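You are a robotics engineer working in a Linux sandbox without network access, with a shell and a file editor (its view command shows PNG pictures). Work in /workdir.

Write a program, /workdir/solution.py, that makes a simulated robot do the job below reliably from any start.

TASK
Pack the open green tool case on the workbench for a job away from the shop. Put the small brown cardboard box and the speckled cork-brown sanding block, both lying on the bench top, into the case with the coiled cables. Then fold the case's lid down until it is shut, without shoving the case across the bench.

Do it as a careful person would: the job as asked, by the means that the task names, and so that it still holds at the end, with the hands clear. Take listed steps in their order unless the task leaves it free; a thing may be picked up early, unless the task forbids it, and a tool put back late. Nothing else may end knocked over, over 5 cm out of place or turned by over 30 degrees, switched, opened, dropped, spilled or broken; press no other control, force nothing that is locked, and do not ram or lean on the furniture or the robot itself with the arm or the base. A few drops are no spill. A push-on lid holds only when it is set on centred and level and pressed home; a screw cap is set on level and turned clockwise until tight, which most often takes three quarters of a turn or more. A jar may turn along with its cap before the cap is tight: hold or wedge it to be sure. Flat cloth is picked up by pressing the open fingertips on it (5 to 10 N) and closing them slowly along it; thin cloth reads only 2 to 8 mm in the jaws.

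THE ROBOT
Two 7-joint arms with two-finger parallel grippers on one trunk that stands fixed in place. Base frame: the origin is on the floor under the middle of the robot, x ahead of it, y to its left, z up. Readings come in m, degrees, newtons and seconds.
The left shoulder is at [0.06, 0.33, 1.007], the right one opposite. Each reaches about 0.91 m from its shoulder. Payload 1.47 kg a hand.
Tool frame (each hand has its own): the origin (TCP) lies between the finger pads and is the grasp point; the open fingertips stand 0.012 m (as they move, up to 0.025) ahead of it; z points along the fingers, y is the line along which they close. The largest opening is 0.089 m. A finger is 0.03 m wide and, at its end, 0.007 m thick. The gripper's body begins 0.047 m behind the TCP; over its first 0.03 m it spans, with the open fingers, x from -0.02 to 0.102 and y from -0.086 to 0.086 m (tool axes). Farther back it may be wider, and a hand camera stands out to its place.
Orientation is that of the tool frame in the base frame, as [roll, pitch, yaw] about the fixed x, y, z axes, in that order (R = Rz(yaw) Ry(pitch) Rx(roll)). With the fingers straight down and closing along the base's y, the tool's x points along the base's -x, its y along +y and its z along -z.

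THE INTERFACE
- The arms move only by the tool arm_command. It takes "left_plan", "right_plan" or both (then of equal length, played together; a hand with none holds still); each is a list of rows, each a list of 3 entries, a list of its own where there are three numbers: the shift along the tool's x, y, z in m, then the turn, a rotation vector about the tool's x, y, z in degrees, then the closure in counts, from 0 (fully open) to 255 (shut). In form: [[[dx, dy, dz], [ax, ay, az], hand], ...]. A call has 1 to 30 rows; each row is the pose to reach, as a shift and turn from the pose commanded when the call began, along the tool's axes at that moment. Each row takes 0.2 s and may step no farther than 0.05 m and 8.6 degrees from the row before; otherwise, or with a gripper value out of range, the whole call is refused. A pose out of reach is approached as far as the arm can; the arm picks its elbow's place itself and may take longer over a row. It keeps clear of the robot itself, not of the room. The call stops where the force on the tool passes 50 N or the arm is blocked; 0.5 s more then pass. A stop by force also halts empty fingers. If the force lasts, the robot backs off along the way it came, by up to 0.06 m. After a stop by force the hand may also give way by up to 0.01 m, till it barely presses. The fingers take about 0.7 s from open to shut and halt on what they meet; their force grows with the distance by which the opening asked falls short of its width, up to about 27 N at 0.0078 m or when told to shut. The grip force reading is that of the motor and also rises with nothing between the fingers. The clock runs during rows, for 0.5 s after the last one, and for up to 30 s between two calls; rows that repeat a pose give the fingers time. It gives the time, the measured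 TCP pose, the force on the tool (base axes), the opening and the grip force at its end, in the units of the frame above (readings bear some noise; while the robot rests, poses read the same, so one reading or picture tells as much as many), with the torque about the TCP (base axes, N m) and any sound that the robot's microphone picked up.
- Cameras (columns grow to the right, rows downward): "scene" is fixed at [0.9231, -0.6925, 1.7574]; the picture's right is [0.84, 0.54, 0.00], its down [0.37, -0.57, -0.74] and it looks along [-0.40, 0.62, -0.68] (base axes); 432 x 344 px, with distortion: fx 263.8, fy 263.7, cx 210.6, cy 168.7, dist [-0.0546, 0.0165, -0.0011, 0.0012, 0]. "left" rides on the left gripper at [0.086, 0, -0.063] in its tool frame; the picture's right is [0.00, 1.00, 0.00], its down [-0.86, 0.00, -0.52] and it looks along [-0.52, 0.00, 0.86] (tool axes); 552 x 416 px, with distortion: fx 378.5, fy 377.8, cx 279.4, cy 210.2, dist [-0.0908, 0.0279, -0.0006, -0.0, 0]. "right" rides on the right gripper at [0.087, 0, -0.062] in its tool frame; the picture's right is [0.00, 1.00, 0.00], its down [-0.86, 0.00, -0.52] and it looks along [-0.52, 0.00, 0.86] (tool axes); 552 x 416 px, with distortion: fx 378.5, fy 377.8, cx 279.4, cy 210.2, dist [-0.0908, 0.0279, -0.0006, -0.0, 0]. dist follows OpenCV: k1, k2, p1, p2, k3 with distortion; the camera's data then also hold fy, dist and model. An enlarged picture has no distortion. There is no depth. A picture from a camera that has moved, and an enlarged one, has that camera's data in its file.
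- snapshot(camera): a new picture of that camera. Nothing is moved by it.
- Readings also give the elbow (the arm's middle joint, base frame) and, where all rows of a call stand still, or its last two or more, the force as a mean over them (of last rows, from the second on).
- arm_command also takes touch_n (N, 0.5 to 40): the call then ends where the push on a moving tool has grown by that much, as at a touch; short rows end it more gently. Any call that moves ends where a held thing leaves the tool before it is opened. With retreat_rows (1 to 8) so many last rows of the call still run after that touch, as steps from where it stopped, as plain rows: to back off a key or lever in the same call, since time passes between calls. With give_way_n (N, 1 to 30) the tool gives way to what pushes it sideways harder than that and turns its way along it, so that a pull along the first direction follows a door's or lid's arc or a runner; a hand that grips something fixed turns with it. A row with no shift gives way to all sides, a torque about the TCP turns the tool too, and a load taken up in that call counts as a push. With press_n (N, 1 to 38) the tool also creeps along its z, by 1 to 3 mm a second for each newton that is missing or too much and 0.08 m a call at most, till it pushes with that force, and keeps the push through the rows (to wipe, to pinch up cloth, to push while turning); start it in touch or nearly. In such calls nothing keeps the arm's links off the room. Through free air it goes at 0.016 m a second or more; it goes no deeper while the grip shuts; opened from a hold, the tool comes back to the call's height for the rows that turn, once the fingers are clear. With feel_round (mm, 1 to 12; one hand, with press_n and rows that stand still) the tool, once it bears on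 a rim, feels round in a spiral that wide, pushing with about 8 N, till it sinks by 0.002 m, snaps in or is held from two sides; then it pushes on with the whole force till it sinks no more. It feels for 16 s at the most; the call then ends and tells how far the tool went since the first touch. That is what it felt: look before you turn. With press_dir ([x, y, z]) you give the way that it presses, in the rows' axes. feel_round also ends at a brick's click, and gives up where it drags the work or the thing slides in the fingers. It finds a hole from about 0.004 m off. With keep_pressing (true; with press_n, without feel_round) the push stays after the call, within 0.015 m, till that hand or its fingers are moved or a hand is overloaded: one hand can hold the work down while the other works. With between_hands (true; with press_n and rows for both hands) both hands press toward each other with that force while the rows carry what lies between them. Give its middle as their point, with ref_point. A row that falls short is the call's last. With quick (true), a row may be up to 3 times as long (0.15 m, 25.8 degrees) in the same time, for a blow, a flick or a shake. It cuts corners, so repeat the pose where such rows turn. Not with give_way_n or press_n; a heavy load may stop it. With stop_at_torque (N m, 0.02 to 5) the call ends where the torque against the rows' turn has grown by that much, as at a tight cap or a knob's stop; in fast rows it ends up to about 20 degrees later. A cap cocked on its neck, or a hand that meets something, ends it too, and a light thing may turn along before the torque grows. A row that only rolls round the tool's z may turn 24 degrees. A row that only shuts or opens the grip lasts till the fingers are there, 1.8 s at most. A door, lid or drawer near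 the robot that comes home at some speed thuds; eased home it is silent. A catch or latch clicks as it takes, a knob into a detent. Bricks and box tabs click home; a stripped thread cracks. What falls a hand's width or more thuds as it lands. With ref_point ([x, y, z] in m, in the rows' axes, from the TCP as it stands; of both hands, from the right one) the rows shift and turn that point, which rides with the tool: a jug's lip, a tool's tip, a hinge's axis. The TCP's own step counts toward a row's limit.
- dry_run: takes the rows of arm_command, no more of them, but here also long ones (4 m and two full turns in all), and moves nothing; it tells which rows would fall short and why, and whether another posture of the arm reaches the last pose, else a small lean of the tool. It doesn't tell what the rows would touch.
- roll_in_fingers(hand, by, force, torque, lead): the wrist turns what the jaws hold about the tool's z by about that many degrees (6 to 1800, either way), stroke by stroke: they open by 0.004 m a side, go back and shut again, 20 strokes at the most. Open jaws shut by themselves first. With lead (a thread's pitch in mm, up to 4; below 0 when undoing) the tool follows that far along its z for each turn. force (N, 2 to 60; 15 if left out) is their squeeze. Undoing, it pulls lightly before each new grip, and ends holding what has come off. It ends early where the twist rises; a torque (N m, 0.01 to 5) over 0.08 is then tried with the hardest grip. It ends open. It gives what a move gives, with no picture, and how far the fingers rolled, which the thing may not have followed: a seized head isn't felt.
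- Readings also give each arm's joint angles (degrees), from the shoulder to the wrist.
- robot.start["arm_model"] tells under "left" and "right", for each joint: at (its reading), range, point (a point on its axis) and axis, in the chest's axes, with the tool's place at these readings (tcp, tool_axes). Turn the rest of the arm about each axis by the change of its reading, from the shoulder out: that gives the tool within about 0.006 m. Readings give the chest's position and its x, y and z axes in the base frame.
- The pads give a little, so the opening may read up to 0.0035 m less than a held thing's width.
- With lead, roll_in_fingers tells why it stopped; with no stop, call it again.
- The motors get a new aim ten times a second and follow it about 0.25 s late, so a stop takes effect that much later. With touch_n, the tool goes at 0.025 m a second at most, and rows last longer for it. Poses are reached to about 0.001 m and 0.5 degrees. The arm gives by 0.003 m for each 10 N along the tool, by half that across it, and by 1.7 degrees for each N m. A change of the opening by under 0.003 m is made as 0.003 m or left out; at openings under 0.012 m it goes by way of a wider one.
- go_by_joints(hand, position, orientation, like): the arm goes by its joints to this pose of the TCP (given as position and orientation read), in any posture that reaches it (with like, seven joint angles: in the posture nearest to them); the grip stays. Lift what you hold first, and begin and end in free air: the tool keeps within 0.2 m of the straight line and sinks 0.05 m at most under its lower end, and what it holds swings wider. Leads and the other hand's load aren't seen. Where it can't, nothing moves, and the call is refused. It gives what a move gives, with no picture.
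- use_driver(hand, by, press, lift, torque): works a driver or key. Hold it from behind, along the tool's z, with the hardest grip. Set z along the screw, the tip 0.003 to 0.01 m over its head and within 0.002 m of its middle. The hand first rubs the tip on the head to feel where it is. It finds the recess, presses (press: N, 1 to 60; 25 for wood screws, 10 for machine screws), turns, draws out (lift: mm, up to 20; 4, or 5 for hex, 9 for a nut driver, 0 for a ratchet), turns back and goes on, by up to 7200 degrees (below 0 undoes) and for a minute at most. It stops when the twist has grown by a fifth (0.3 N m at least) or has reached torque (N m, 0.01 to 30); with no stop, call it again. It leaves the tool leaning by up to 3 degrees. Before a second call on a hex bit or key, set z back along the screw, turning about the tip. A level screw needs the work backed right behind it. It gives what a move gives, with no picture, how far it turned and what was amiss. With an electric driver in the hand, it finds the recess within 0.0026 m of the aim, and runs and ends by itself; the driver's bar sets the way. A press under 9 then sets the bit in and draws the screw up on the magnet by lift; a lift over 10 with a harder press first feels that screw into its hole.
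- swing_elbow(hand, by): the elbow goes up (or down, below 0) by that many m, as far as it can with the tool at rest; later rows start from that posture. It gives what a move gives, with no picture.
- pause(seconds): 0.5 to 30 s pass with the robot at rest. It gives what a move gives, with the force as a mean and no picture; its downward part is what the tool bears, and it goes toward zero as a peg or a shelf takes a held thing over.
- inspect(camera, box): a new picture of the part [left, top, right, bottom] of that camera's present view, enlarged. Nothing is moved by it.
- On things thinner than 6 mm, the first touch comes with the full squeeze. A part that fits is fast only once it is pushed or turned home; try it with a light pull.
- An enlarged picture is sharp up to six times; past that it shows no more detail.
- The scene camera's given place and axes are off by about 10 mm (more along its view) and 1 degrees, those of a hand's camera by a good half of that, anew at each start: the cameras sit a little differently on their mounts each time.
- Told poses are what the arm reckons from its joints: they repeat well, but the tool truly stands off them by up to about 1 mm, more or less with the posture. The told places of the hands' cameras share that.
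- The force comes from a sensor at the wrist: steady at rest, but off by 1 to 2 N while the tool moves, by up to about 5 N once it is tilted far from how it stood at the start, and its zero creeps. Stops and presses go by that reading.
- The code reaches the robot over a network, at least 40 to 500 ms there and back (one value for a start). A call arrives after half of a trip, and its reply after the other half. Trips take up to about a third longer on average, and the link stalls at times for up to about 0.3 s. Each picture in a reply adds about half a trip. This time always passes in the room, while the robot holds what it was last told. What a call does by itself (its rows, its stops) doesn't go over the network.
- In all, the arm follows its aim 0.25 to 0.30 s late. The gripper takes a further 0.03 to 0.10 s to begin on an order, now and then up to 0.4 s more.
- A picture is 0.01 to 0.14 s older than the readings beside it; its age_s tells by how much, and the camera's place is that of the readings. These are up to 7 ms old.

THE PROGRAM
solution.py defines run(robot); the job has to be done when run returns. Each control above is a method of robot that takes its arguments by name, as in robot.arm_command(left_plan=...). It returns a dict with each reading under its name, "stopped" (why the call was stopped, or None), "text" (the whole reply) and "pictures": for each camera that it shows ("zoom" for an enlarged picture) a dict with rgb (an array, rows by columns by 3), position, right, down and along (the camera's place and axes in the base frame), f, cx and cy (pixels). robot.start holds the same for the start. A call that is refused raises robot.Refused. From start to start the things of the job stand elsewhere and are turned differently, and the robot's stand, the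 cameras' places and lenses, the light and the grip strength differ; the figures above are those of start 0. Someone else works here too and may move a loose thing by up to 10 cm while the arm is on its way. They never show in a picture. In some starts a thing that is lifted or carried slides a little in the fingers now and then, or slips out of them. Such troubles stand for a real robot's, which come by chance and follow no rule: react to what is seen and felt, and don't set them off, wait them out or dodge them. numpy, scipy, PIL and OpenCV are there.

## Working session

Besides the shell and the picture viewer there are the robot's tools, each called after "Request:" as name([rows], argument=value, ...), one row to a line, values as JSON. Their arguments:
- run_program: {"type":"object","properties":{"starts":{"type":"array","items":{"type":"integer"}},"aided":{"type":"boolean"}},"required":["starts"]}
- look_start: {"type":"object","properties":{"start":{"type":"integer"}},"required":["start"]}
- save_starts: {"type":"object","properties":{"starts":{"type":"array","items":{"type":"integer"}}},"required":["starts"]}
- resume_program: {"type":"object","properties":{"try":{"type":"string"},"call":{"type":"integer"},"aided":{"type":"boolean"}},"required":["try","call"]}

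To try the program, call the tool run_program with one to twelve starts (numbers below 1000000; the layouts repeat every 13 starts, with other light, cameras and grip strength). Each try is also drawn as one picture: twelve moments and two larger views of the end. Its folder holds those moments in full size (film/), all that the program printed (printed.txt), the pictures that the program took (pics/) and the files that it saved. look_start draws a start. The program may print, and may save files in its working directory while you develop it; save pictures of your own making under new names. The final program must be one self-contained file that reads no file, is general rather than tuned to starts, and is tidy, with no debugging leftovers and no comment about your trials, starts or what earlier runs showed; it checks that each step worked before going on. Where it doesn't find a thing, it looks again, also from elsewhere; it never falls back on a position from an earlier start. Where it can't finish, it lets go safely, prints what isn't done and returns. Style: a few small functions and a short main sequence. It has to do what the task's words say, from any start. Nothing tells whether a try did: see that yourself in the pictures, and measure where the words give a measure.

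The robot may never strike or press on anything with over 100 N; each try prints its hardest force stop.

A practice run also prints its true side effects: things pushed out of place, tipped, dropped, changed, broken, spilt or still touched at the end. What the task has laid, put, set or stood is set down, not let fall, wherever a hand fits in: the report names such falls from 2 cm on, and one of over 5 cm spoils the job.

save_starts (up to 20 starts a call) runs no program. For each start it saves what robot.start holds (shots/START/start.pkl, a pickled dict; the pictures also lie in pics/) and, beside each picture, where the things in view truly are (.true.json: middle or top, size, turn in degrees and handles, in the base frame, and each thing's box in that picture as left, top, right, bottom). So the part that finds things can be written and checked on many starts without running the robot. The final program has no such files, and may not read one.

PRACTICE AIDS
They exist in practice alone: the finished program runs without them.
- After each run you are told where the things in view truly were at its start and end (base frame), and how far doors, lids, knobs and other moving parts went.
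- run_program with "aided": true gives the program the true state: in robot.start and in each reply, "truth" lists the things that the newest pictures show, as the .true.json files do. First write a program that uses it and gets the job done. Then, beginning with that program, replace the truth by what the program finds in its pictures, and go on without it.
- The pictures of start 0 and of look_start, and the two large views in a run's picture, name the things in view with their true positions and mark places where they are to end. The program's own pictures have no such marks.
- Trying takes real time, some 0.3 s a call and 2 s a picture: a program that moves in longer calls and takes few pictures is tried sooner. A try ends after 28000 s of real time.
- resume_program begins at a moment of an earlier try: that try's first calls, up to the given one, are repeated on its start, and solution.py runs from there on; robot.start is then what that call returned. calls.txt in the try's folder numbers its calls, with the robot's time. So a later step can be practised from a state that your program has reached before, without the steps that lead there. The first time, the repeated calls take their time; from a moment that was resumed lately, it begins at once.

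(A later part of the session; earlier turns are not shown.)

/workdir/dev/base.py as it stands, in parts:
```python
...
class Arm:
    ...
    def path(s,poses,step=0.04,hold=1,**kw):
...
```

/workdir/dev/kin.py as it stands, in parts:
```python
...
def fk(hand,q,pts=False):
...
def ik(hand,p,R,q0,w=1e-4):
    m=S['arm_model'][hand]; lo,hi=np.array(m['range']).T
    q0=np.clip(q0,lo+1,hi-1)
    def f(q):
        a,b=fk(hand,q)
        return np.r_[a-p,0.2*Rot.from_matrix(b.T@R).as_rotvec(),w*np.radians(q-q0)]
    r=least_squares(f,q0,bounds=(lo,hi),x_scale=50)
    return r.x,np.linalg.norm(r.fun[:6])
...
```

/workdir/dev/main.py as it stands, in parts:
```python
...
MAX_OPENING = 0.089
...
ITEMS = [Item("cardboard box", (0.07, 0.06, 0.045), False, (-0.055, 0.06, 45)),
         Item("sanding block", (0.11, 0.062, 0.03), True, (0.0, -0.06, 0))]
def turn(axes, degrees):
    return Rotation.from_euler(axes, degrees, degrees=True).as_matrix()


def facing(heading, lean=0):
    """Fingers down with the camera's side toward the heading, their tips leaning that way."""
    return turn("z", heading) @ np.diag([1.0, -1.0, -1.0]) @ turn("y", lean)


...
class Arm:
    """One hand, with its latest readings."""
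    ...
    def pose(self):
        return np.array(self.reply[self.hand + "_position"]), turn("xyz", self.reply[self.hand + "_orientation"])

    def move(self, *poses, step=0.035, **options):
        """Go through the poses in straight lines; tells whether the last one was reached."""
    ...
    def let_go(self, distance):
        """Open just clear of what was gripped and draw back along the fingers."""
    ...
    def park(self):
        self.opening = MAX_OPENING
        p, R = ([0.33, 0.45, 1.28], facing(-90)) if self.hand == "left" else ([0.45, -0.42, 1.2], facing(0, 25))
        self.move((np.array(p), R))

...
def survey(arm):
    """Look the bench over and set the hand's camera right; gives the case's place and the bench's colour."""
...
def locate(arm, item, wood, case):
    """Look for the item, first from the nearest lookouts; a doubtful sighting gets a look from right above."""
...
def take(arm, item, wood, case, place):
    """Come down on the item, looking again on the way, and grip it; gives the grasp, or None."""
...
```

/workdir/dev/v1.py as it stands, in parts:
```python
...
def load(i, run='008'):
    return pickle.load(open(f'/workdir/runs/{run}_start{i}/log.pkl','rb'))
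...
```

Request:
run_program(starts=[15,16,17,18,19,20,21,22,23,24,25])

```text
start 15: the program ran to its end; ended at 156 s after 70 calls; force stops 0; side effects: none; picture: runs/010_start15/film.png
truly, at the start (base frame, m): cardboard box middle [0.592, -0.301, 0.882], turned 80.0 degrees; small tool case top [0.69, 0.085, 0.868], turned 0.0 degrees; sanding block middle [0.721, -0.21, 0.875], turned 27.0 degrees; small tool case lid middle [0.69, 0.316, 1.071], turned to 105.0 degrees (shut 0.0, open 105.0)
truly, at the end (base frame, m): cardboard box middle [0.635, 0.145, 0.905], turned 134.0 degrees; small tool case top [0.689, 0.085, 0.868], turned 0.0 degrees; sanding block middle [0.689, 0.023, 0.898], turned 0.0 degrees; small tool case lid middle [0.689, 0.075, 0.942], turned to -0.0 degrees (shut 0.0, open 105.0)
truly, parts that move: small tool case lid turns from 0 (shut) to 105 (open) degrees: 105 at the start, -0 to 105 on the way, -0 at the end; small tool case left latch slides from 0 (shut) to 23 (open) mm: 23 at the start, 23 to 23 on the way, 23 at the end; small tool case right latch slides from 0 (shut) to 23 (open) mm: 23 at the start, 23 to 23 on the way, 23 at the end; battery tester test key slides from 0 (shut) to 3 (open) mm: -0 at the start, -0 to -0 on the way, -0 at the end; battery charger drain key slides from 0 (shut) to 3 (open) mm: -0 at the start, -0 to -0 on the way, -0 at the end; bench drawer marked drivers slides from 0 (shut) to 464 (open) mm: 0 at the start, 0 to 0 on the way, 0 at the end; hot air gun trigger slides from 0 (shut) to 9 (open) mm: -0 at the start, -0 to -0 on the way, -0 at the end
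Both things are in the case and its lid is shut.

start 16: the program ran to its end; ended at 146 s after 68 calls; force stops 0; side effects: none; picture: runs/010_start16/film.png
truly, at the start (base frame, m): cardboard box middle [0.601, -0.196, 0.882], turned -170.0 degrees; small tool case top [0.64, 0.085, 0.868], turned 0.0 degrees; sanding block middle [0.659, -0.341, 0.875], turned 91.0 degrees; small tool case lid middle [0.64, 0.316, 1.071], turned to 105.0 degrees (shut 0.0, open 105.0)
truly, at the end (base frame, m): cardboard box middle [0.582, 0.142, 0.905], turned -136.0 degrees; small tool case top [0.638, 0.083, 0.868], turned 0.0 degrees; sanding block middle [0.636, 0.022, 0.898], turned 179.0 degrees; small tool case lid middle [0.638, 0.073, 0.942], turned to -0.0 degrees (shut 0.0, open 105.0); small tool case left latch middle [0.546, -0.097, 0.905], slid to 0.023 (shut 0.0, open 0.023)
truly, parts that move: small tool case lid turns from 0 (shut) to 105 (open) degrees: 105 at the start, -0 to 105 on the way, -0 at the end; small tool case left latch slides from 0 (shut) to 23 (open) mm: 23 at the start, 23 to 23 on the way, 23 at the end; small tool case right latch slides from 0 (shut) to 23 (open) mm: 23 at the start, 23 to 23 on the way, 23 at the end; battery tester test key slides from 0 (shut) to 3 (open) mm: -0 at the start, -0 to -0 on the way, -0 at the end; battery charger drain key slides from 0 (shut) to 3 (open) mm: -0 at the start, -0 to -0 on the way, -0 at the end; hot air gun trigger slides from 0 (shut) to 9 (open) mm: -0 at the start, -0 to -0 on the way, -0 at the end; bench drawer marked drivers slides from 0 (shut) to 464 (open) mm: 0 at the start, 0 to 0 on the way, 0 at the end
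Both things are in the case and its lid is shut.

start 17: the program ran to its end; ended at 152 s after 68 calls; force stops 0; side effects: none; picture: runs/010_start17/film.png
truly, at the start (base frame, m): cardboard box middle [0.574, -0.186, 0.882], turned 29.0 degrees; small tool case top [0.64, 0.085, 0.868], turned 0.0 degrees; sanding block middle [0.63, -0.474, 0.875], turned 33.0 degrees; small tool case lid middle [0.64, 0.316, 1.071], turned to 105.0 degrees (shut 0.0, open 105.0)
truly, at the end (base frame, m): cardboard box middle [0.582, 0.142, 0.905], turned 45.0 degrees; small tool case top [0.637, 0.082, 0.868], turned 0.0 degrees; small tool case lid middle [0.637, 0.072, 0.942], turned to -0.0 degrees (shut 0.0, open 105.0); small tool case left latch middle [0.545, -0.098, 0.905], slid to 0.023 (shut 0.0, open 0.023)
truly, parts that move: small tool case lid turns from 0 (shut) to 105 (open) degrees: 105 at the start, -0 to 105 on the way, -0 at the end; small tool case left latch slides from 0 (shut) to 23 (open) mm: 23 at the start, 23 to 23 on the way, 23 at the end; small tool case right latch slides from 0 (shut) to 23 (open) mm: 23 at the start, 23 to 23 on the way, 23 at the end; battery tester test key slides from 0 (shut) to 3 (open) mm: -0 at the start, -0 to -0 on the way, -0 at the end; battery charger drain key slides from 0 (shut) to 3 (open) mm: -0 at the start, -0 to -0 on the way, -0 at the end; hot air gun trigger slides from 0 (shut) to 9 (open) mm: -0 at the start, -0 to -0 on the way, -0 at the end; bench drawer marked drivers slides from 0 (shut) to 464 (open) mm: 0 at the start, 0 to 0 on the way, 0 at the end
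I can't get the lid all the way down. Not done: shut the lid.

start 18: the program ran to its end; ended at 157 s after 78 calls; force stops 0; side effects: none; picture: runs/010_start18/film.png
truly, at the start (base frame, m): cardboard box middle [0.614, -0.393, 0.882], turned 127.0 degrees; small tool case top [0.59, 0.085, 0.868], turned 0.0 degrees; sanding block middle [0.66, -0.208, 0.875], turned 59.0 degrees; small tool case lid middle [0.59, 0.316, 1.071], turned to 105.0 degrees (shut 0.0, open 105.0)
truly, at the end (base frame, m): cardboard box middle [0.537, 0.145, 0.905], turned -136.0 degrees; small tool case top [0.591, 0.086, 0.868], turned 0.0 degrees; sanding block middle [0.589, 0.025, 0.898], turned -1.0 degrees; small tool case lid middle [0.591, 0.076, 0.942], turned to -0.0 degrees (shut 0.0, open 105.0); small tool case left latch middle [0.499, -0.094, 0.905], slid to 0.023 (shut 0.0, open 0.023)
truly, parts that move: small tool case lid turns from 0 (shut) to 105 (open) degrees: 105 at the start, -0 to 105 on the way, -0 at the end; small tool case left latch slides from 0 (shut) to 23 (open) mm: 23 at the start, 23 to 23 on the way, 23 at the end; small tool case right latch slides from 0 (shut) to 23 (open) mm: 23 at the start, 23 to 23 on the way, 23 at the end; battery tester test key slides from 0 (shut) to 3 (open) mm: -0 at the start, -0 to -0 on the way, -0 at the end; battery charger drain key slides from 0 (shut) to 3 (open) mm: -0 at the start, -0 to -0 on the way, -0 at the end; bench drawer marked drivers slides from 0 (shut) to 464 (open) mm: 0 at the start, 0 to 0 on the way, 0 at the end; hot air gun trigger slides from 0 (shut) to 9 (open) mm: -0 at the start, -0 to -0 on the way, -0 at the end
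Both things are in the case and its lid is shut.

start 19: the program ran to its end; ended at 143 s after 70 calls; force stops 0; side effects: none; picture: runs/010_start19/film.png
truly, at the start (base frame, m): cardboard box middle [0.585, -0.33, 0.882], turned 122.0 degrees; small tool case top [0.64, 0.085, 0.868], turned 0.0 degrees; sanding block middle [0.684, -0.372, 0.875], turned -84.0 degrees; small tool case lid middle [0.64, 0.316, 1.071], turned to 105.0 degrees (shut 0.0, open 105.0)
truly, at the end (base frame, m): cardboard box middle [0.581, 0.142, 0.905], turned -135.0 degrees; small tool case top [0.637, 0.084, 0.868], turned 0.0 degrees; sanding block middle [0.635, 0.023, 0.898], turned 0.0 degrees; small tool case lid middle [0.637, 0.074, 0.942], turned to -0.0 degrees (shut 0.0, open 105.0)
truly, parts that move: small tool case lid turns from 0 (shut) to 105 (open) degrees: 105 at the start, -0 to 105 on the way, -0 at the end; small tool case left latch slides from 0 (shut) to 23 (open) mm: 23 at the start, 23 to 23 on the way, 23 at the end; small tool case right latch slides from 0 (shut) to 23 (open) mm: 23 at the start, 23 to 23 on the way, 23 at the end; battery tester test key slides from 0 (shut) to 3 (open) mm: -0 at the start, -0 to -0 on the way, -0 at the end; battery charger drain key slides from 0 (shut) to 3 (open) mm: -0 at the start, -0 to -0 on the way, -0 at the end; bench drawer marked drivers slides from 0 (shut) to 464 (open) mm: 0 at the start, 0 to 0 on the way, 0 at the end; hot air gun trigger slides from 0 (shut) to 9 (open) mm: -0 at the start, -0 to -0 on the way, -0 at the end
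Both things are in the case and its lid is shut.

start 20: the program ran to its end; ended at 159 s after 70 calls; force stops 0; side effects: carton broken; picture: runs/010_start20/film.png
truly, at the start (base frame, m): cardboard box middle [0.685, -0.436, 0.882], turned -29.0 degrees; small tool case top [0.64, 0.035, 0.868], turned 0.0 degrees; sanding block middle [0.533, -0.43, 0.875], turned 103.0 degrees; small tool case lid middle [0.64, 0.266, 1.071], turned to 105.0 degrees (shut 0.0, open 105.0)
truly, at the end (base frame, m): cardboard box middle [0.582, 0.097, 0.905], turned 44.0 degrees; small tool case top [0.638, 0.037, 0.868], turned 0.0 degrees; sanding block middle [0.635, -0.023, 0.898], turned -180.0 degrees; small tool case lid middle [0.638, 0.027, 0.942], turned to -0.0 degrees (shut 0.0, open 105.0); small tool case left latch middle [0.547, -0.143, 0.905], slid to 0.023 (shut 0.0, open 0.023)
truly, parts that move: small tool case lid turns from 0 (shut) to 105 (open) degrees: 105 at the start, -0 to 105 on the way, -0 at the end; small tool case left latch slides from 0 (shut) to 23 (open) mm: 23 at the start, 23 to 23 on the way, 23 at the end; small tool case right latch slides from 0 (shut) to 23 (open) mm: 23 at the start, 23 to 23 on the way, 23 at the end; battery tester test key slides from 0 (shut) to 3 (open) mm: -0 at the start, -0 to -0 on the way, -0 at the end; battery charger drain key slides from 0 (shut) to 3 (open) mm: -0 at the start, -0 to -0 on the way, -0 at the end; bench drawer marked drivers slides from 0 (shut) to 464 (open) mm: 0 at the start, 0 to 0 on the way, 0 at the end; hot air gun trigger slides from 0 (shut) to 9 (open) mm: -0 at the start, -0 to -0 on the way, -0 at the end
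Both things are in the case and its lid is shut.

start 21: the program ran to its end; ended at 146 s after 70 calls; force stops 0; side effects: none; picture: runs/010_start21/film.png
truly, at the start (base frame, m): cardboard box middle [0.683, -0.293, 0.882], turned 90.0 degrees; small tool case top [0.64, 0.035, 0.868], turned 0.0 degrees; sanding block middle [0.747, -0.433, 0.875], turned -149.0 degrees; small tool case lid middle [0.64, 0.266, 1.071], turned to 105.0 degrees (shut 0.0, open 105.0)
truly, at the end (base frame, m): cardboard box middle [0.579, 0.094, 0.905], turned 135.0 degrees; small tool case top [0.636, 0.034, 0.868], turned 0.0 degrees; sanding block middle [0.634, -0.026, 0.898], turned 180.0 degrees; small tool case lid middle [0.636, 0.024, 0.942], turned to -0.0 degrees (shut 0.0, open 105.0); small tool case left latch middle [0.544, -0.145, 0.905], slid to 0.023 (shut 0.0, open 0.023)
truly, parts that move: small tool case lid turns from 0 (shut) to 105 (open) degrees: 105 at the start, -0 to 105 on the way, -0 at the end; small tool case left latch slides from 0 (shut) to 23 (open) mm: 23 at the start, 23 to 23 on the way, 23 at the end; small tool case right latch slides from 0 (shut) to 23 (open) mm: 23 at the start, 23 to 23 on the way, 23 at the end; battery tester test key slides from 0 (shut) to 3 (open) mm: -0 at the start, -0 to -0 on the way, -0 at the end; battery charger drain key slides from 0 (shut) to 3 (open) mm: -0 at the start, -0 to -0 on the way, -0 at the end; hot air gun trigger slides from 0 (shut) to 9 (open) mm: -0 at the start, -0 to -0 on the way, -0 at the end; bench drawer marked drivers slides from 0 (shut) to 464 (open) mm: 0 at the start, 0 to 0 on the way, 0 at the end
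Both things are in the case and its lid is shut.

start 22: the program ran to its end; ended at 160 s after 78 calls; force stops 0; side effects: none; picture: runs/010_start22/film.png
truly, at the start (base frame, m): cardboard box middle [0.672, -0.335, 0.882], turned 137.0 degrees; small tool case top [0.59, 0.135, 0.868], turned 0.0 degrees; sanding block middle [0.487, -0.169, 0.875], turned -89.0 degrees; small tool case lid middle [0.59, 0.366, 1.071], turned to 105.0 degrees (shut 0.0, open 105.0)
truly, at the end (base frame, m): cardboard box middle [0.534, 0.194, 0.905], turned -136.0 degrees; small tool case top [0.588, 0.134, 0.868], turned 0.0 degrees; sanding block middle [0.586, 0.073, 0.898], turned 179.0 degrees; small tool case lid middle [0.588, 0.124, 0.942], turned to -0.0 degrees (shut 0.0, open 105.0)
truly, parts that move: small tool case lid turns from 0 (shut) to 105 (open) degrees: 105 at the start, -0 to 105 on the way, -0 at the end; small tool case left latch slides from 0 (shut) to 23 (open) mm: 23 at the start, 23 to 23 on the way, 23 at the end; small tool case right latch slides from 0 (shut) to 23 (open) mm: 23 at the start, 23 to 23 on the way, 23 at the end; battery tester test key slides from 0 (shut) to 3 (open) mm: -0 at the start, -0 to -0 on the way, -0 at the end; battery charger drain key slides from 0 (shut) to 3 (open) mm: -0 at the start, -0 to -0 on the way, -0 at the end; bench drawer marked drivers slides from 0 (shut) to 464 (open) mm: 0 at the start, 0 to 0 on the way, 0 at the end; hot air gun trigger slides from 0 (shut) to 9 (open) mm: -0 at the start, -0 to -0 on the way, -0 at the end
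Both things are in the case and its lid is shut.

start 23: the program ran to its end; ended at 148 s after 76 calls; force stops 0; side effects: none; picture: runs/010_start23/film.png
truly, at the start (base frame, m): cardboard box middle [0.607, -0.406, 0.882], turned -178.0 degrees; small tool case top [0.59, 0.085, 0.868], turned 0.0 degrees; sanding block middle [0.551, -0.213, 0.875], turned -60.0 degrees; small tool case lid middle [0.59, 0.316, 1.071], turned to 105.0 degrees (shut 0.0, open 105.0)
truly, at the end (base frame, m): cardboard box middle [0.533, 0.142, 0.905], turned -136.0 degrees; small tool case top [0.588, 0.082, 0.868], turned 0.0 degrees; sanding block middle [0.586, 0.02, 0.898], turned 0.0 degrees; small tool case lid middle [0.588, 0.072, 0.942], turned to -0.0 degrees (shut 0.0, open 105.0); small tool case left latch middle [0.495, -0.098, 0.905], slid to 0.023 (shut 0.0, open 0.023)
truly, parts that move: small tool case lid turns from 0 (shut) to 105 (open) degrees: 105 at the start, -0 to 105 on the way, -0 at the end; small tool case left latch slides from 0 (shut) to 23 (open) mm: 23 at the start, 23 to 23 on the way, 23 at the end; small tool case right latch slides from 0 (shut) to 23 (open) mm: 23 at the start, 23 to 23 on the way, 23 at the end; battery tester test key slides from 0 (shut) to 3 (open) mm: -0 at the start, -0 to -0 on the way, -0 at the end; battery charger drain key slides from 0 (shut) to 3 (open) mm: -0 at the start, -0 to -0 on the way, -0 at the end; bench drawer marked drivers slides from 0 (shut) to 464 (open) mm: 0 at the start, 0 to 0 on the way, 0 at the end; cordless driver trigger slides from 0 (shut) to 8 (open) mm: -0 at the start, -0 to -0 on the way, -0 at the end; hot air gun trigger slides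 from 0 (shut) to 9 (open) mm: -0 at the start, -0 to -0 on the way, -0 at the end
Both things are in the case and its lid is shut.

start 24: the program ran to its end; ended at 136 s after 68 calls; force stops 0; side effects: none; picture: runs/010_start24/film.png
truly, at the start (base frame, m): cardboard box middle [0.594, -0.144, 0.882], turned 117.0 degrees; small tool case top [0.64, 0.135, 0.868], turned 0.0 degrees; sanding block middle [0.656, -0.399, 0.875], turned 18.0 degrees; small tool case lid middle [0.64, 0.366, 1.071], turned to 105.0 degrees (shut 0.0, open 105.0)
truly, at the end (base frame, m): cardboard box middle [0.585, 0.198, 0.905], turned 135.0 degrees; small tool case top [0.641, 0.138, 0.868], turned 0.0 degrees; sanding block middle [0.638, 0.078, 0.898], turned -1.0 degrees; small tool case lid middle [0.641, 0.128, 0.942], turned to -0.0 degrees (shut 0.0, open 105.0)
truly, parts that move: small tool case lid turns from 0 (shut) to 105 (open) degrees: 105 at the start, -0 to 105 on the way, -0 at the end; small tool case left latch slides from 0 (shut) to 23 (open) mm: 23 at the start, 23 to 23 on the way, 23 at the end; small tool case right latch slides from 0 (shut) to 23 (open) mm: 23 at the start, 23 to 23 on the way, 23 at the end; battery tester test key slides from 0 (shut) to 3 (open) mm: -0 at the start, -0 to -0 on the way, -0 at the end; battery charger drain key slides from 0 (shut) to 3 (open) mm: -0 at the start, -0 to -0 on the way, -0 at the end; hot air gun trigger slides from 0 (shut) to 9 (open) mm: -0 at the start, -0 to -0 on the way, -0 at the end; cordless driver trigger slides from 0 (shut) to 8 (open) mm: -0 at the start, -0 to -0 on the way, -0 at the end; bench drawer marked drivers slides from 0 (shut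) to 464 (open) mm: 0 at the start, 0 to 0 on the way, 0 at the end
Both things are in the case and its lid is shut.

start 25: the program ran to its end; ended at 163 s after 79 calls; force stops 0; side effects: none; picture: runs/010_start25/film.png
truly, at the start (base frame, m): cardboard box middle [0.681, -0.231, 0.882], turned -173.0 degrees; small tool case top [0.64, 0.085, 0.868], turned 0.0 degrees; sanding block middle [0.577, -0.388, 0.875], turned -59.0 degrees; small tool case lid middle [0.64, 0.316, 1.071], turned to 105.0 degrees (shut 0.0, open 105.0)
truly, at the end (base frame, m): cardboard box middle [0.588, 0.148, 0.905], turned -135.0 degrees; small tool case top [0.641, 0.088, 0.868], turned 0.0 degrees; sanding block middle [0.64, 0.028, 0.898], turned -1.0 degrees; small tool case lid middle [0.641, 0.078, 0.942], turned to -0.0 degrees (shut 0.0, open 105.0)
truly, parts that move: small tool case lid turns from 0 (shut) to 105 (open) degrees: 105 at the start, -0 to 105 on the way, -0 at the end; small tool case left latch slides from 0 (shut) to 23 (open) mm: 23 at the start, 23 to 23 on the way, 23 at the end; small tool case right latch slides from 0 (shut) to 23 (open) mm: 23 at the start, 23 to 23 on the way, 23 at the end; battery tester test key slides from 0 (shut) to 3 (open) mm: -0 at the start, -0 to -0 on the way, -0 at the end; battery charger drain key slides from 0 (shut) to 3 (open) mm: -0 at the start, -0 to -0 on the way, -0 at the end; hot air gun trigger slides from 0 (shut) to 9 (open) mm: -0 at the start, -0 to -0 on the way, -0 at the end; bench drawer marked drivers slides from 0 (shut) to 464 (open) mm: 0 at the start, 0 to 0 on the way, 0 at the end; cordless driver trigger slides from 0 (shut) to 8 (open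) mm: -0 at the start, -0 to -0 on the way, -0 at the end
I can't get the lid all the way down. Not done: shut the lid.
```

```bash
cd /workdir/runs; for s in 17 25; do grep -E " left |fold_lid|lid_covers" 010_start$s/log.txt | cut -c1-220; done; echo; sed -n '/survey/,/sanding/p' 010_start20/log.txt | cut -c1-230; for d in 009_* 010_*; do echo $d $(grep -B1 "take \['card" $d/log.txt | grep right | awk '{print $(NF-1), $NF}') "|" $(grep -B1 "take \['sand" $d/log.txt | grep right | awk '{print $(NF-1), $NF}') "|" $(grep -c "left the tool" $d/log.txt); done
```

```text
3.5 left [0.33, 0.45, 1.28] dz 0.0005 err 0.0005  True None [18, -23, -25, 82, -11, 118, -100] elb [-0.0, 0.38, 1.3] [-0.3, 0.1, -0.1] 0.0888 0.1 
121.0 left [0.514, 0.399, 1.223] dz -0.0006 err 0.0008  True None [86, -75, -79, 99, 30, 80, -85] elb [0.1, 0.61, 1.09] [0.3, -0.3, 0.0] 0.0599 0.0 
123.0 left [0.514, 0.374, 1.23] dz 0.0005 err 0.0010  True None [86, -74, -78, 103, 31, 76, -85] elb [0.1, 0.61, 1.1] [-0.1, -0.3, 0.1] 0.0599 0.1 
125.1 left [0.514, 0.375, 1.231] dz -0.0001 err 0.0002  True None [86, -74, -78, 103, 31, 76, -85] elb [0.1, 0.61, 1.09] [0.3, -0.8, 0.0] 0.03 28.2 
133.5 left [0.51, -0.088, 0.993] dz 0.0006 err 0.0017  True None [175, -45, -107, 78, -40, 80, -25] elb [0.28, 0.3, 1.2] [-1.0, 3.1, -1.9] 0.03 28.4 
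135.9 left [0.51, -0.095, 0.953] dz 0.0267 err 0.0269  False stopped in row 7 (left hand): the force on the tool changed by as much [175, -58, -94, 75, -57, 90, -18] elb [0.32, 0.3, 1.16] [-1.4, 0.2, -3.0] 0.03 27.4 
137.5 left [0.509, -0.093, 0.98] dz 0.0010 err 0.0010  True None [175, -58, -94, 75, -57, 90, -18] elb [0.32, 0.3, 1.16] [-0.2, 0.4, -0.1] 0.0456 0.1 thud
138.5 left [0.509, -0.089, 1.041] dz -0.0598 err 0.0600  False None [175, -58, -94, 75, -57, 90, -18] elb [0.32, 0.3, 1.16] [0.1, 0.4, 0.2] 0.0456 0.1 
    fold_lid [] False
143.4 left [0.33, 0.45, 1.28] dz -0.0002 err 0.0013  True None [100, -55, -29, 74, -49, 147, -52] elb [0.12, 0.54, 1.21] [-0.6, 0.4, -0.2] 0.0888 0.0 
    lid_covers [] True
3.5 left [0.33, 0.45, 1.28] dz 0.0007 err 0.0011  True None [19, -23, -26, 81, -11, 119, -100] elb [-0.0, 0.38, 1.3] [-0.3, 0.4, 0.1] 0.0887 0.0 
134.2 left [0.514, 0.401, 1.223] dz -0.0004 err 0.0011  True None [85, -69, -83, 99, 35, 83, -88] elb [0.09, 0.61, 1.11] [-2.2, 3.8, 1.9] 0.0599 0.1 
136.1 left [0.514, 0.376, 1.23] dz 0.0003 err 0.0004  True None [85, -68, -82, 102, 36, 80, -89] elb [0.09, 0.6, 1.12] [-2.6, 3.6, 1.8] 0.0599 0.1 
137.6 left [0.514, 0.376, 1.23] dz -0.0001 err 0.0003  True None [85, -68, -82, 102, 36, 80, -89] elb [0.09, 0.6, 1.12] [-1.8, 3.0, 1.9] 0.0301 25.4 
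145.9 left [0.512, -0.087, 0.993] dz -0.0001 err 0.0008  True None [175, -44, -109, 78, -39, 79, -26] elb [0.28, 0.3, 1.2] [-2.3, -0.6, -1.3] 0.0301 24.4 
148.0 left [0.512, -0.094, 0.953] dz 0.0236 err 0.0240  False None [175, -62, -89, 75, -62, 93, -17] elb [0.32, 0.3, 1.14] [-1.9, -1.3, -2.2] 0.0301 25.1 
149.3 left [0.512, -0.09, 0.977] dz 0.0002 err 0.0009  True None [175, -62, -89, 75, -61, 93, -17] elb [0.32, 0.3, 1.14] [-0.1, 0.4, 0.2] 0.0455 0.1 thud
150.2 left [0.513, -0.085, 1.037] dz -0.0533 err 0.0533  False None [175, -62, -89, 74, -61, 93, -18] elb [0.32, 0.3, 1.15] [0.0, 0.5, 0.1] 0.0455 0.0 
    fold_lid [] False
154.9 left [0.33, 0.45, 1.28] dz -0.0015 err 0.0034  True None [102, -57, -27, 75, -50, 149, -49] elb [0.13, 0.54, 1.2] [0.0, 0.5, -0.1] 0.0884 0.1 
    lid_covers [] True

    survey [] ('[0.6393, 0.0362, 0.911] h0.0 (0.285, 0.32) s0.75', [4.998685359954834, 0.11225803196430206, 0.304065465927124])
29.7 right [0.579, -0.024, 1.191] dz 0.0007 err 0.0010 str 0.552 True None [21, 4, 14, 86, -15, 62, 29] elb [0.12, -0.29, 1.3] [-0.3, 0.5, 0.6] 0.0887 0.1 
    find_item ['cardboard box'] [0.8114, -0.2333, 0.905] h1.0 (0.07, 0.06, 0.045) s0.30
34.4 right [0.569, -0.344, 1.221] dz -0.0001 err 0.0004 str 0.500 True None [6, -14, -6, 102, -1, 60, 0] elb [0.04, -0.34, 1.3] [-0.3, 0.7, 0.6] 0.0887 0.1 
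    find_item ['cardboard box'] [0.6851, -0.4325, 0.905] h150.0 (0.07, 0.06, 0.045) s0.60
    locate ['cardboard box'] [0.6851, -0.4325, 0.905] h150.0 (0.07, 0.06, 0.045) s0.60
38.7 right [0.672, -0.425, 1.008] dz -0.0005 err 0.0006 str 0.514 True None [1, 14, -9, 97, -7, 49, 27] elb [0.19, -0.34, 1.28] [-0.1, 0.6, 0.3] 0.0887 0.0 
    find_item ['cardboard box'] [0.6856, -0.435, 0.905] h152.0 (0.07, 0.06, 0.045) s0.66
41.2 right [0.672, -0.428, 1.008] dz 0.0008 err 0.0013 str 0.513 True None [0, 14, -8, 99, -6, 47, 24] elb [0.18, -0.34, 1.28] [-0.1, 0.6, 0.7] 0.0799 0.0 
44.8 right [0.663, -0.423, 0.948] dz -0.0003 err 0.0004 str 0.482 True None [1, 15, -8, 107, -7, 39, 25] elb [0.19, -0.34, 1.27] [-0.3, 0.6, 0.7] 0.0799 0.1 
48.6 right [0.686, -0.436, 0.898] dz -0.0005 err 0.0009 str 0.493 True None [0, 23, -8, 104, -5, 33, 23] elb [0.23, -0.34, 1.25] [-0.2, 0.8, 0.7] 0.0799 0.1 
50.3 right [0.686, -0.437, 0.898] dz 0.0008 err 0.0009 str 0.493 True None [0, 23, -8, 104, -5, 33, 23] elb [0.23, -0.34, 1.25] [-0.4, 1.6, 2.3] 0.0568 27.5 
    take ['cardboard box'] [0.686, -0.4364, 0.905] h-27.0 (0.07, 0.06, 0.045) s0.00
56.9 right [0.584, 0.096, 0.998] dz 0.0029 err 0.0035 str 0.556 True None [24, 26, 17, 84, -6, 50, -2] elb [0.21, -0.24, 1.25] [-0.2, 0.4, -0.5] 0.0558 27.2 crack
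58.4 right [0.584, 0.096, 0.961] dz -0.0003 err 0.0005 str 0.544 True None [25, 27, 16, 88, -7, 45, -2] elb [0.22, -0.24, 1.24] [-0.1, 0.2, -0.6] 0.0558 27.0 
61.5 right [0.584, 0.096, 0.901] dz 0.0209 err 0.0209 str 0.530 False stopped in row 12 (right hand): the force on the tool changed by as mu [25, 29, 16, 92, -8, 39, -1] elb [0.22, -0.24, 1.24] [0.1, 0.5, 0.4] 0.0551 26.2 
63.2 right [0.584, 0.097, 0.922] dz 0.0000 err 0.0000 str 0.535 True None [25, 29, 16, 92, -8, 39, -1] elb [0.22, -0.24, 1.24] [0.0, 0.3, 0.1] 0.0762 0.0 
65.2 right [0.565, 0.077, 0.997] dz -0.0000 err 0.0009 str 0.532 True None [23, 20, 17, 93, -5, 47, -3] elb [0.19, -0.26, 1.26] [0.0, 0.2, 0.0] 0.0762 0.0 
67.7 right [0.579, -0.024, 1.191] dz 0.0001 err 0.0005 str 0.552 True None [24, 4, 11, 86, -15, 61, 29] elb [0.12, -0.29, 1.3] [-0.3, 0.6, 0.7] 0.0887 0.1 
    find_item ['cardboard box'] [0.5841, 0.0955, 0.928] h44.0 (0.07, 0.06, 0.045) s0.79
    locate ['cardboard box'] [0.5841, 0.0955, 0.928] h44.0 (0.07, 0.06, 0.045) s0.79
70.6 right [0.579, -0.024, 1.191] dz -0.0004 err 0.0005 str 0.552 True None [24, 4, 11, 86, -15, 61, 29] elb [0.12, -0.29, 1.3] [-0.2, 0.5, 0.3] 0.0887 0.0 
    find_item ['sanding block'] [0.5958, 0.0677, 0.993] h42.0 (0.062, 0.03, 0.11) s0.13
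009_start13 0.0589 24.0 0.0589 23.9 | 0.0619 23.7 0.0619 23.5 | 2
009_start14 0.0688 27.8 | 0.0619 27.9 | 0
010_start15 0.0692 24.0 | 0.062 24.2 | 0
010_start16 0.0576 27.4 | 0.062 27.8 | 0
010_start17 0.0563 28.0 | 0.0619 27.9 | 0
010_start18 0.08 0.1 0.0582 28.1 | 0.0621 27.8 | 0
010_start19 0.0584 27.8 | 0.0628 27.8 | 0
010_start20 0.0568 27.5 | 0.0619 27.8 | 0
010_start21 0.0684 24.4 | 0.062 23.7 | 0
010_start22 0.08 0.1 0.0571 27.1 | 0.0619 27.8 | 0
010_start23 0.0799 0.0 0.0581 27.9 | 0.0619 28.4 | 0
010_start24 0.0684 28.0 | 0.0619 27.9 | 0
010_start25 0.0589 24.4 | 0.0821 0.1 0.0619 24.5 | 0
```

```bash
cd /workdir/runs && for d in 009_* 010_*; do echo $d $(grep " left " $d/log.txt | sed -n '1p;2p;5p;6p' | grep -oE "\[-?[0-9]+(, -?[0-9]+){6}\]" | tr -d ' '); done; python - <<'E'
import re,glob,numpy as np
for f in sorted(glob.glob('/workdir/runs/0[01][09]_*/log.txt')):
    Q=[];E=[]
    for l in open(f):
        if ' right ' in l:
            Q.append(eval(re.search(r'\[-?\d+(, -?\d+){6}\]',l).group())); E.append(eval(re.search(r'elb (\[.*?\])',l).group(1)))
    Q=np.array(Q); print(f[-19:-8],Q.min(0),Q.max(0),np.array(E)[:,2].min())
E
cd /workdir && cat > dev/exp_tail.py <<'E'

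def run(robot):
    left, right = Arm(robot, "left"), Arm(robot, "right")
    left.park()
    case, wood = survey(right)
    item = ITEMS[0]
    place = locate(right, item, wood, case)
    Arm.grip = lambda self, w: True
    grasp = None
    while grasp is None:
        grasp = take(right, item, wood, case, place)
        if grasp is None:
            right.let_go(0.08); place = locate(right, item, wood, case)
    out = []
    w = grasp.size[1]
    for d in (0.001, 0.0, -0.00035, -0.0007, -0.00105, -0.0014, -0.0021, -0.003, -0.004):
        right.opening = w + d; right.move(right.pose)
        a = (right.reply['right_width'], right.reply['right_grip_force'])
        r = robot.pause(seconds=1.5)
        out.append('%d:%.4f %s %s %s' % (round(255 * (1 - right.opening / MAX_OPENING)), right.opening, a, (r['right_width'], r['right_grip_force']), r.get('heard', '')))
        right.opening = w + 0.008; right.move(right.pose)
    print('\n'.join(out))
    right.let_go(0.1)
    right.move((np.array([0.7, -0.33, 1.2]), facing(0, 20)))
    right.move((np.array([0.95, -0.33, 1.2]), facing(0, 20))); print(right.pose[0], right.reply['text'][:300])
    right.move((np.array([0.7, -0.33, 1.2]), facing(0, 20))); print(right.pose[0])
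E
cat dev/main.py dev/exp_tail.py > solution.py
```

```text
009_start13 [7,-21,-19,81,-7,118,-104] [-2,13,-2,101,9,46,-23] [-1,22,-44,98,100,141,-110] [-1,22,-44,98,100,141,-110]
009_start14 [26,-24,-29,81,-13,119,-97] [73,-30,-96,112,66,105,-109] [62,25,-18,80,13,70,-48] [62,31,-18,76,10,72,-46]
010_start15 [11,-22,-21,82,-9,118,-102] [-6,34,-42,84,111,143,-103] [62,40,-41,64,31,81,-65] [61,46,-40,60,28,82,-62]
010_start16 [7,-21,-19,82,-8,118,-104] [-4,26,-44,95,102,145,-109] [51,25,-13,80,11,71,-54] [52,30,-13,77,7,72,-51]
010_start17 [18,-23,-25,82,-11,118,-100] [86,-75,-79,99,30,80,-85] [175,-45,-107,78,-40,80,-25] [175,-58,-94,75,-57,90,-18]
010_start18 [9,-22,-20,82,-8,118,-103] [-1,20,-50,103,94,147,-114] [39,17,6,92,2,66,-46] [41,22,5,88,-2,68,-42]
010_start19 [10,-21,-21,81,-8,118,-103] [-3,26,-46,95,102,146,-109] [52,25,-15,80,11,71,-54] [54,30,-15,77,8,72,-51]
010_start20 [5,-21,-18,82,-7,117,-105] [2,19,-44,102,98,138,-112] [53,33,-13,68,12,75,-50] [54,39,-13,63,9,78,-48]
010_start21 [7,-21,-19,82,-7,118,-104] [3,20,-45,102,98,139,-112] [54,33,-14,68,13,75,-51] [55,39,-15,63,10,78,-48]
010_start22 [13,-22,-22,81,-9,118,-102] [79,-81,-76,100,25,85,-78] [92,17,-59,100,22,68,-63] [90,24,-56,98,21,68,-61]
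010_start23 [12,-22,-22,81,-9,118,-102] [0,21,-52,103,95,148,-114] [41,17,4,91,3,67,-46] [46,22,0,89,0,68,-43]
010_start24 [8,-21,-19,81,-7,118,-104] [-45,27,2,84,87,135,-107] [9,20,33,90,-6,68,-47] [14,25,31,87,-13,70,-42]
010_start25 [19,-23,-26,81,-11,119,-100] [85,-69,-83,99,35,83,-88] [175,-44,-109,78,-39,79,-26] [175,-62,-89,75,-62,93,-17]
009_start13 [ -23  -35  -24   74  -23   22 -142] [ 40  35  25 134  25  93  43] 1.22
009_start14 [ -29  -38  -29   95  -20   22 -143] [ 43  23  35 147  34  93  41] 1.26
010_start15 [  -6  -34  -22   55  -19   19 -145] [ 36  45  18 130  29  96  39] 1.18
010_start16 [ -23  -32  -20   73  -31   21 -141] [ 40  37  27 128  24  93 105] 1.21
010_start17 [ -16  -44  -36   74  -30   21 -145] [ 59  35  19 131  38  95  35] 1.22
010_start18 [ -53  -31   -6   76  -46   25 -139] [ 29  43  74 133  26  92  74] 1.2
010_start19 [ -30  -30   -9   73  -44   23 -144] [ 25  42  54 125  29  94 103] 1.2
010_start20 [ -13  -31  -27   82  -27   22 -149] [ 38  29  24 127  28  95  90] 1.24
010_start21 [ -31  -33  -18   74  -20   25 -148] [ 25  38  34 125  29  95  42] 1.2
010_start22 [ -37  -37  -27   72  -45   23 -134] [ 43  45  54 132  27  91  71] 1.19
010_start23 [ -29  -32  -20   86  -29   23 -140] [ 42  29  35 139  23  92  98] 1.24
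010_start24 [ -20  -41  -33   59  -26   19 -137] [ 54  44  30 124  28  94  42] 1.18
010_start25 [ -23  -32  -15   73  -26   21 -143] [ 32  37  24 126  28  94  77] 1.21
```

Request:
run_program(starts=[20,21])

```text
start 20: the program ran to its end; ended at 104 s after 56 calls; force stops 0; side effects: none; picture: runs/011_start20/film.png
truly, at the start (base frame, m): cardboard box middle [0.685, -0.436, 0.882], turned -29.0 degrees; small tool case top [0.64, 0.035, 0.868], turned 0.0 degrees; sanding block middle [0.533, -0.43, 0.875], turned 103.0 degrees; small tool case lid middle [0.64, 0.266, 1.071], turned to 105.0 degrees (shut 0.0, open 105.0)
truly, at the end (base frame, m): cardboard box middle [0.685, -0.436, 0.882], turned -29.0 degrees; small tool case top [0.64, 0.035, 0.868], turned 0.0 degrees; sanding block middle [0.533, -0.43, 0.875], turned 103.0 degrees; small tool case lid middle [0.64, 0.266, 1.071], turned to 105.0 degrees (shut 0.0, open 105.0); rechargeable battery middle [0.789, -0.313, 0.884], turned -90.0 degrees; rechargeable battery middle [0.788, -0.283, 0.884], turned -90.0 degrees; rechargeable battery middle [0.79, -0.255, 0.884], turned -90.0 degrees; rechargeable battery middle [0.789, -0.227, 0.884], turned -90.0 degrees; small tool case right latch middle [0.731, -0.145, 0.905], slid to 0.023 (shut 0.0, open 0.023); battery tester test key middle [0.883, -0.29, 0.885], slid to -0.0 (shut 0.0, open 0.003); battery charger drain key middle [0.862, -0.465, 0.887], slid to -0.0 (shut 0.0, open 0.003); small tool case left latch middle [0.548, -0.145, 0.905], slid to 0.023 (shut 0.0, open 0.023); battery tester middle [0.9, -0.27, 0.885], turned -90.0 degrees; battery charger middle [0.89, -0.43, 0.886], turned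 -90.0 degrees; oscilloscope probe middle [0.878, -0.141, 0.866], turned -90.0 degrees; tied cable middle [0.696, -0.022, 0.875], turned 156.0 degrees
truly, parts that move: small tool case lid turns from 0 (shut) to 105 (open) degrees: 105 at the start, 105 to 105 on the way, 105 at the end; small tool case left latch slides from 0 (shut) to 23 (open) mm: 23 at the start, 23 to 23 on the way, 23 at the end; small tool case right latch slides from 0 (shut) to 23 (open) mm: 23 at the start, 23 to 23 on the way, 23 at the end; battery tester test key slides from 0 (shut) to 3 (open) mm: -0 at the start, -0 to -0 on the way, -0 at the end; battery charger drain key slides from 0 (shut) to 3 (open) mm: -0 at the start, -0 to -0 on the way, -0 at the end; bench drawer marked drivers slides from 0 (shut) to 464 (open) mm: 0 at the start, 0 to 0 on the way, 0 at the end; oscilloscope gain dial turns from 0 (shut) to 90 (open) degrees: 0 at the start, 0 to 0 on the way, 0 at the end
80:0.0610 (0.0609, 0.0) (0.0609, 0.0) 
83:0.0600 (0.0598, 0.5) (0.0598, 0.3) 
84:0.0596 (0.0605, 0.1) (0.0605, 0.2) 
85:0.0593 (0.0598, 1.5) (0.0598, 2.0) 
86:0.0589 (0.0598, 2.2) (0.0598, 2.4) 
87:0.0586 (0.0598, 2.3) (0.0598, 2.3) 
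89:0.0579 (0.0595, 4.0) (0.0595, 5.0) 
92:0.0570 (0.0592, 8.4) (0.0592, 9.2) 
95:0.0560 (0.0592, 10.0) (0.0592, 10.5) 
[ 0.7286 -0.3296  1.198 ] t: 102.4
left_position: [0.3299, 0.4501, 1.2801]
left_orientation: [-179.8, -0.1, -90.2]
left_contact_force: [0.1, -0.2, 0.0]
left_moment: [0.03, 0.0, 0.01]
left_width: 0.0887
left_grip_force: 0.1
left_joint angles: [5.9, -21.5, -18.4, 82.3, -7.4, 117.9, -105.0]
left_elbow: [0.0011, 0.353, 1.298]
ri
[ 0.7001 -0.3305  1.1999]

start 21: the program ran to its end; ended at 93 s after 56 calls; force stops 0; side effects: none; picture: runs/011_start21/film.png
truly, at the start (base frame, m): cardboard box middle [0.683, -0.293, 0.882], turned 90.0 degrees; small tool case top [0.64, 0.035, 0.868], turned 0.0 degrees; sanding block middle [0.747, -0.433, 0.875], turned -149.0 degrees; small tool case lid middle [0.64, 0.266, 1.071], turned to 105.0 degrees (shut 0.0, open 105.0)
truly, at the end (base frame, m): cardboard box middle [0.683, -0.293, 0.882], turned 91.0 degrees; small tool case top [0.64, 0.035, 0.868], turned 0.0 degrees; sanding block middle [0.747, -0.433, 0.875], turned -149.0 degrees; small tool case lid middle [0.64, 0.266, 1.071], turned to 105.0 degrees (shut 0.0, open 105.0); rechargeable battery middle [0.789, -0.313, 0.884], turned -90.0 degrees; rechargeable battery middle [0.788, -0.283, 0.884], turned -90.0 degrees; rechargeable battery middle [0.79, -0.255, 0.884], turned -90.0 degrees; rechargeable battery middle [0.789, -0.227, 0.884], turned -90.0 degrees; small tool case right latch middle [0.731, -0.145, 0.905], slid to 0.023 (shut 0.0, open 0.023); battery tester test key middle [0.883, -0.29, 0.885], slid to -0.0 (shut 0.0, open 0.003); battery charger drain key middle [0.862, -0.465, 0.887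], slid to -0.0 (shut 0.0, open 0.003); small tool case left latch middle [0.548, -0.145, 0.905], slid to 0.023 (shut 0.0, open 0.023); battery tester middle [0.9, -0.27, 0.885], turned -90.0 degrees; battery charger middle [0.89, -0.43, 0.886], turned -90.0 degrees; oscilloscope probe middle [0.878, -0.141, 0.866], turned -90.0 degrees; tied cable middle [0.696, -0.022, 0.875], turned 156.0 degrees
truly, parts that move: small tool case lid turns from 0 (shut) to 105 (open) degrees: 105 at the start, 105 to 105 on the way, 105 at the end; small tool case left latch slides from 0 (shut) to 23 (open) mm: 23 at the start, 23 to 23 on the way, 23 at the end; small tool case right latch slides from 0 (shut) to 23 (open) mm: 23 at the start, 23 to 23 on the way, 23 at the end; battery tester test key slides from 0 (shut) to 3 (open) mm: -0 at the start, -0 to -0 on the way, -0 at the end; battery charger drain key slides from 0 (shut) to 3 (open) mm: -0 at the start, -0 to -0 on the way, -0 at the end; oscilloscope time dial turns from 0 (shut) to 180 (open) degrees: 0 at the start, 0 to 0 on the way, 0 at the end
52:0.0710 (0.0709, 0.3) (0.0709, 0.3) 
54:0.0700 (0.0699, 0.4) (0.0699, 0.1) 
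55:0.0697 (0.0699, 0.0) (0.0699, 0.1) 
56:0.0693 (0.0699, 1.6) (0.0699, 1.6) 
57:0.0690 (0.0699, 2.3) (0.0699, 1.9) 
58:0.0686 (0.0699, 2.0) (0.0699, 2.4) 
60:0.0679 (0.0696, 4.3) (0.0696, 4.2) 
63:0.0670 (0.0696, 4.8) (0.0696, 4.6) 
66:0.0660 (0.0692, 9.3) (0.0692, 8.7) 
[ 0.7285 -0.33    1.1995] t: 91.8
left_position: [0.3299, 0.4501, 1.2797]
left_orientation: [-179.9, -0.1, -90.0]
left_contact_force: [-0.2, 0.3, -0.3]
left_moment: [-0.04, -0.02, 0.0]
left_width: 0.0888
left_grip_force: 0.1
left_joint angles: [7.1, -21.7, -19.1, 82.3, -7.8, 118.0, -104.3]
left_elbow: [-0.0, 0.355, 1.2979]
r
[ 0.6999 -0.3302  1.2005]
```

```bash
cd /workdir/dev && cat > t9.py <<'E'
from kin import *
import sys; sys.path.insert(0,'/workdir/dev')
from main import *
np.set_printoptions(precision=3,suppress=True,linewidth=150)
R=turn('x',-105)@facing(-90)
q=np.array([-4,26,-44,95,102,145,-109.])
for p in ([0.512,0.40,1.223],[0.46,0.44,1.25],[0.42,0.47,1.28],[0.40,0.50,1.30],[0.40,0.52,1.33]):
    q,e=ik('left',np.array(p),R,q); print(p,q.round(0),e,fk('left',q,True)[2][3])
for i in range(13):
    print(np.array(pickle.load(open(f'/workdir/shots/{i}/start.pkl','rb'))['left_joint angles']), pickle.load(open(f'/workdir/shots/{i}/start.pkl','rb'))['left_position'])
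for q0 in ([34.9, -2.3, 8.0, 54.0, 0.4, 128.2, -136.9],[7,-21,-19,81,-7,118,-104],[26,-24,-29,81,-13,119,-97]):
    print(np.array([fk('left',np.array(q0)+(q-q0)*t)[0] for t in np.linspace(0,1,7)]).T)
E
python t9.py
```

```text
[0.512, 0.4, 1.223] [  -5.   26.  -44.   95.  102.  145. -110.] 7.120138484221316e-09 [0.22  0.381 1.253]
[0.46, 0.44, 1.25] [ -10.   23.  -47.   96.  100.  152. -107.] 5.719538636879161e-09 [0.199 0.393 1.263]
[0.42, 0.47, 1.28] [ -15.   21.  -48.   95.  102.  157. -102.] 1.50635159827626e-08 [0.184 0.403 1.268]
[0.4, 0.5, 1.3] [-21.  23. -46.  90. 108. 161. -95.] 2.730368708020377e-08 [0.183 0.419 1.263]
[0.4, 0.52, 1.33] [-28.  25. -41.  83. 117. 160. -84.] 4.125861051230534e-08 [0.184 0.434 1.257]
[  34.9   -2.3    8.    54.     0.4  128.2 -136.9] [0.3054, 0.0973, 1.3279]
[  42.6    9.1    6.5   38.9   -1.4  132.  -132. ] [0.3157, 0.0531, 1.3279]
[  42.   -11.    -1.6   63.4   -0.4  127.4 -139.9] [0.288, 0.1399, 1.3281]
[  37.3   -6.3    3.8   58.8    0.5  127.6 -138.7] [0.2986, 0.1163, 1.3271]
[  50.     2.4   -5.1   48.3    0.2  129.2 -135. ] [0.3115, 0.076, 1.3276]
[  35.7   -7.3    4.5   59.7    0.8  127.5 -139.3] [0.2967, 0.1211, 1.3278]
[  38.     2.9    8.1   47.6   -0.6  129.5 -134.2] [0.312, 0.0749, 1.3277]
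[  35.    -3.5    7.2   55.5    0.6  128.  -137.5] [0.3035, 0.1027, 1.3276]
[  37.5   -3.6    4.9   55.6    0.4  128.  -137.4] [0.3033, 0.1033, 1.3277]
[  51.2  -14.8   -8.5   66.8   -2.8  127.8 -138.7] [0.2778, 0.1595, 1.3281]
[  32.9   -7.2    6.9   59.6    1.1  127.5 -139.6] [0.297, 0.1207, 1.3277]
[  45.6   -9.6   -3.9   62.2   -0.8  127.5 -138.7] [0.2912, 0.1334, 1.3274]
[  37.7   -8.3    2.5   60.8    0.5  127.6 -139.4] [0.2936, 0.1268, 1.328]
[[0.305 0.329 0.356 0.39  0.422 0.432 0.4  ]
 [0.097 0.123 0.156 0.208 0.289 0.399 0.52 ]
 [1.328 1.285 1.272 1.28  1.3   1.319 1.33 ]]
[[0.334 0.345 0.362 0.385 0.405 0.413 0.4  ]
 [0.447 0.4   0.369 0.366 0.394 0.45  0.52 ]
 [1.284 1.252 1.251 1.27  1.298 1.321 1.33 ]]
[[0.336 0.337 0.35  0.375 0.401 0.413 0.4  ]
 [0.448 0.392 0.354 0.345 0.374 0.436 0.52 ]
 [1.282 1.253 1.251 1.27  1.298 1.321 1.33 ]]
```

```bash
cd /workdir/dev && cat > t9.py <<'E'
from kin import *
import sys; sys.path.insert(0,'/workdir/dev')
from main import *
np.set_printoptions(precision=3,suppress=True,linewidth=150)
R=turn('x',-105)@facing(-90)
pts=np.array([[x,y,0.012] for x in(-.015,.015) for y in(-.052,.052)]+[[x,y,z] for x in(-.04,.11) for y in(-.086,.086) for z in (-0.047,-0.1,-0.2)])
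def gap(q):
    p,Rt=fk('left',q); P=p+pts@Rt.T; g=9
    for cy in(0.035,0.085,0.135):
        L=(P-[0.59,cy+0.16,0.914])@turn('x',-105)
        g=min(g,np.linalg.norm(np.maximum(np.maximum(L-[.1425,0,.056],[-.1425,-.355,0]-L),0),axis=1).min())
    return g
for park in ([0.33,0.45,1.28],[0.29,0.45,1.32],[0.25,0.5,1.32]):
  for W in ([0.40,0.52,1.33],[0.38,0.54,1.35],[0.36,0.54,1.36]):
    q=np.array([-4,26,-44,95,102,145,-109.])
    for t in np.linspace(0,1,5): q,e=ik('left',np.array([0.512,0.40,1.223])*(1-t)+t*np.array(W),R,q)
    g=[]
    for q0 in ([7,-21,-19,81,-7,118,-104],[26,-24,-29,81,-13,119,-97],[39,-28,-34,80,-18,121,-91]):
        q0,_=ik('left',np.array(park),facing(-90),np.array(q0,float))
        g.append(min(gap(q0+(q-q0)*t) for t in np.linspace(0,1,15)))
    print(park,W,q.round(0),q0.round(0),np.round(g,3))
E
python t9.py
```

```text
[0.33, 0.45, 1.28] [0.4, 0.52, 1.33] [-28.  25. -41.  83. 117. 160. -84.] [ 39. -28. -34.  81. -18. 121. -92.] [0. 0. 0.]
[0.33, 0.45, 1.28] [0.38, 0.54, 1.35] [-34.  25. -38.  80. 123. 162. -76.] [ 39. -28. -34.  81. -18. 121. -92.] [0. 0. 0.]
[0.33, 0.45, 1.28] [0.36, 0.54, 1.36] [-34.  23. -39.  82. 124. 163. -74.] [ 39. -28. -34.  81. -18. 121. -92.] [0.    0.002 0.007]
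[0.29, 0.45, 1.32] [0.4, 0.52, 1.33] [-28.  25. -41.  83. 117. 160. -84.] [ 38. -27. -32.  71. -19. 131. -93.] [0.004 0.    0.001]
[0.29, 0.45, 1.32] [0.38, 0.54, 1.35] [-34.  25. -38.  80. 123. 162. -76.] [ 38. -27. -32.  71. -19. 131. -93.] [0.017 0.013 0.015]
[0.29, 0.45, 1.32] [0.36, 0.54, 1.36] [-34.  23. -39.  82. 124. 163. -74.] [ 38. -27. -32.  71. -19. 131. -93.] [0.021 0.019 0.022]
[0.25, 0.5, 1.32] [0.4, 0.52, 1.33] [-28.  25. -41.  83. 117. 160. -84.] [  37.  -32.  -34.   71.  -24.  134. -100.] [0.016 0.013 0.01 ]
[0.25, 0.5, 1.32] [0.38, 0.54, 1.35] [-34.  25. -38.  80. 123. 162. -76.] [  37.  -32.  -34.   71.  -24.  134. -100.] [0.031 0.026 0.026]
[0.25, 0.5, 1.32] [0.36, 0.54, 1.36] [-34.  23. -39.  82. 124. 163. -74.] [  37.  -32.  -34.   71.  -24.  134. -100.] [0.037 0.035 0.036]
```

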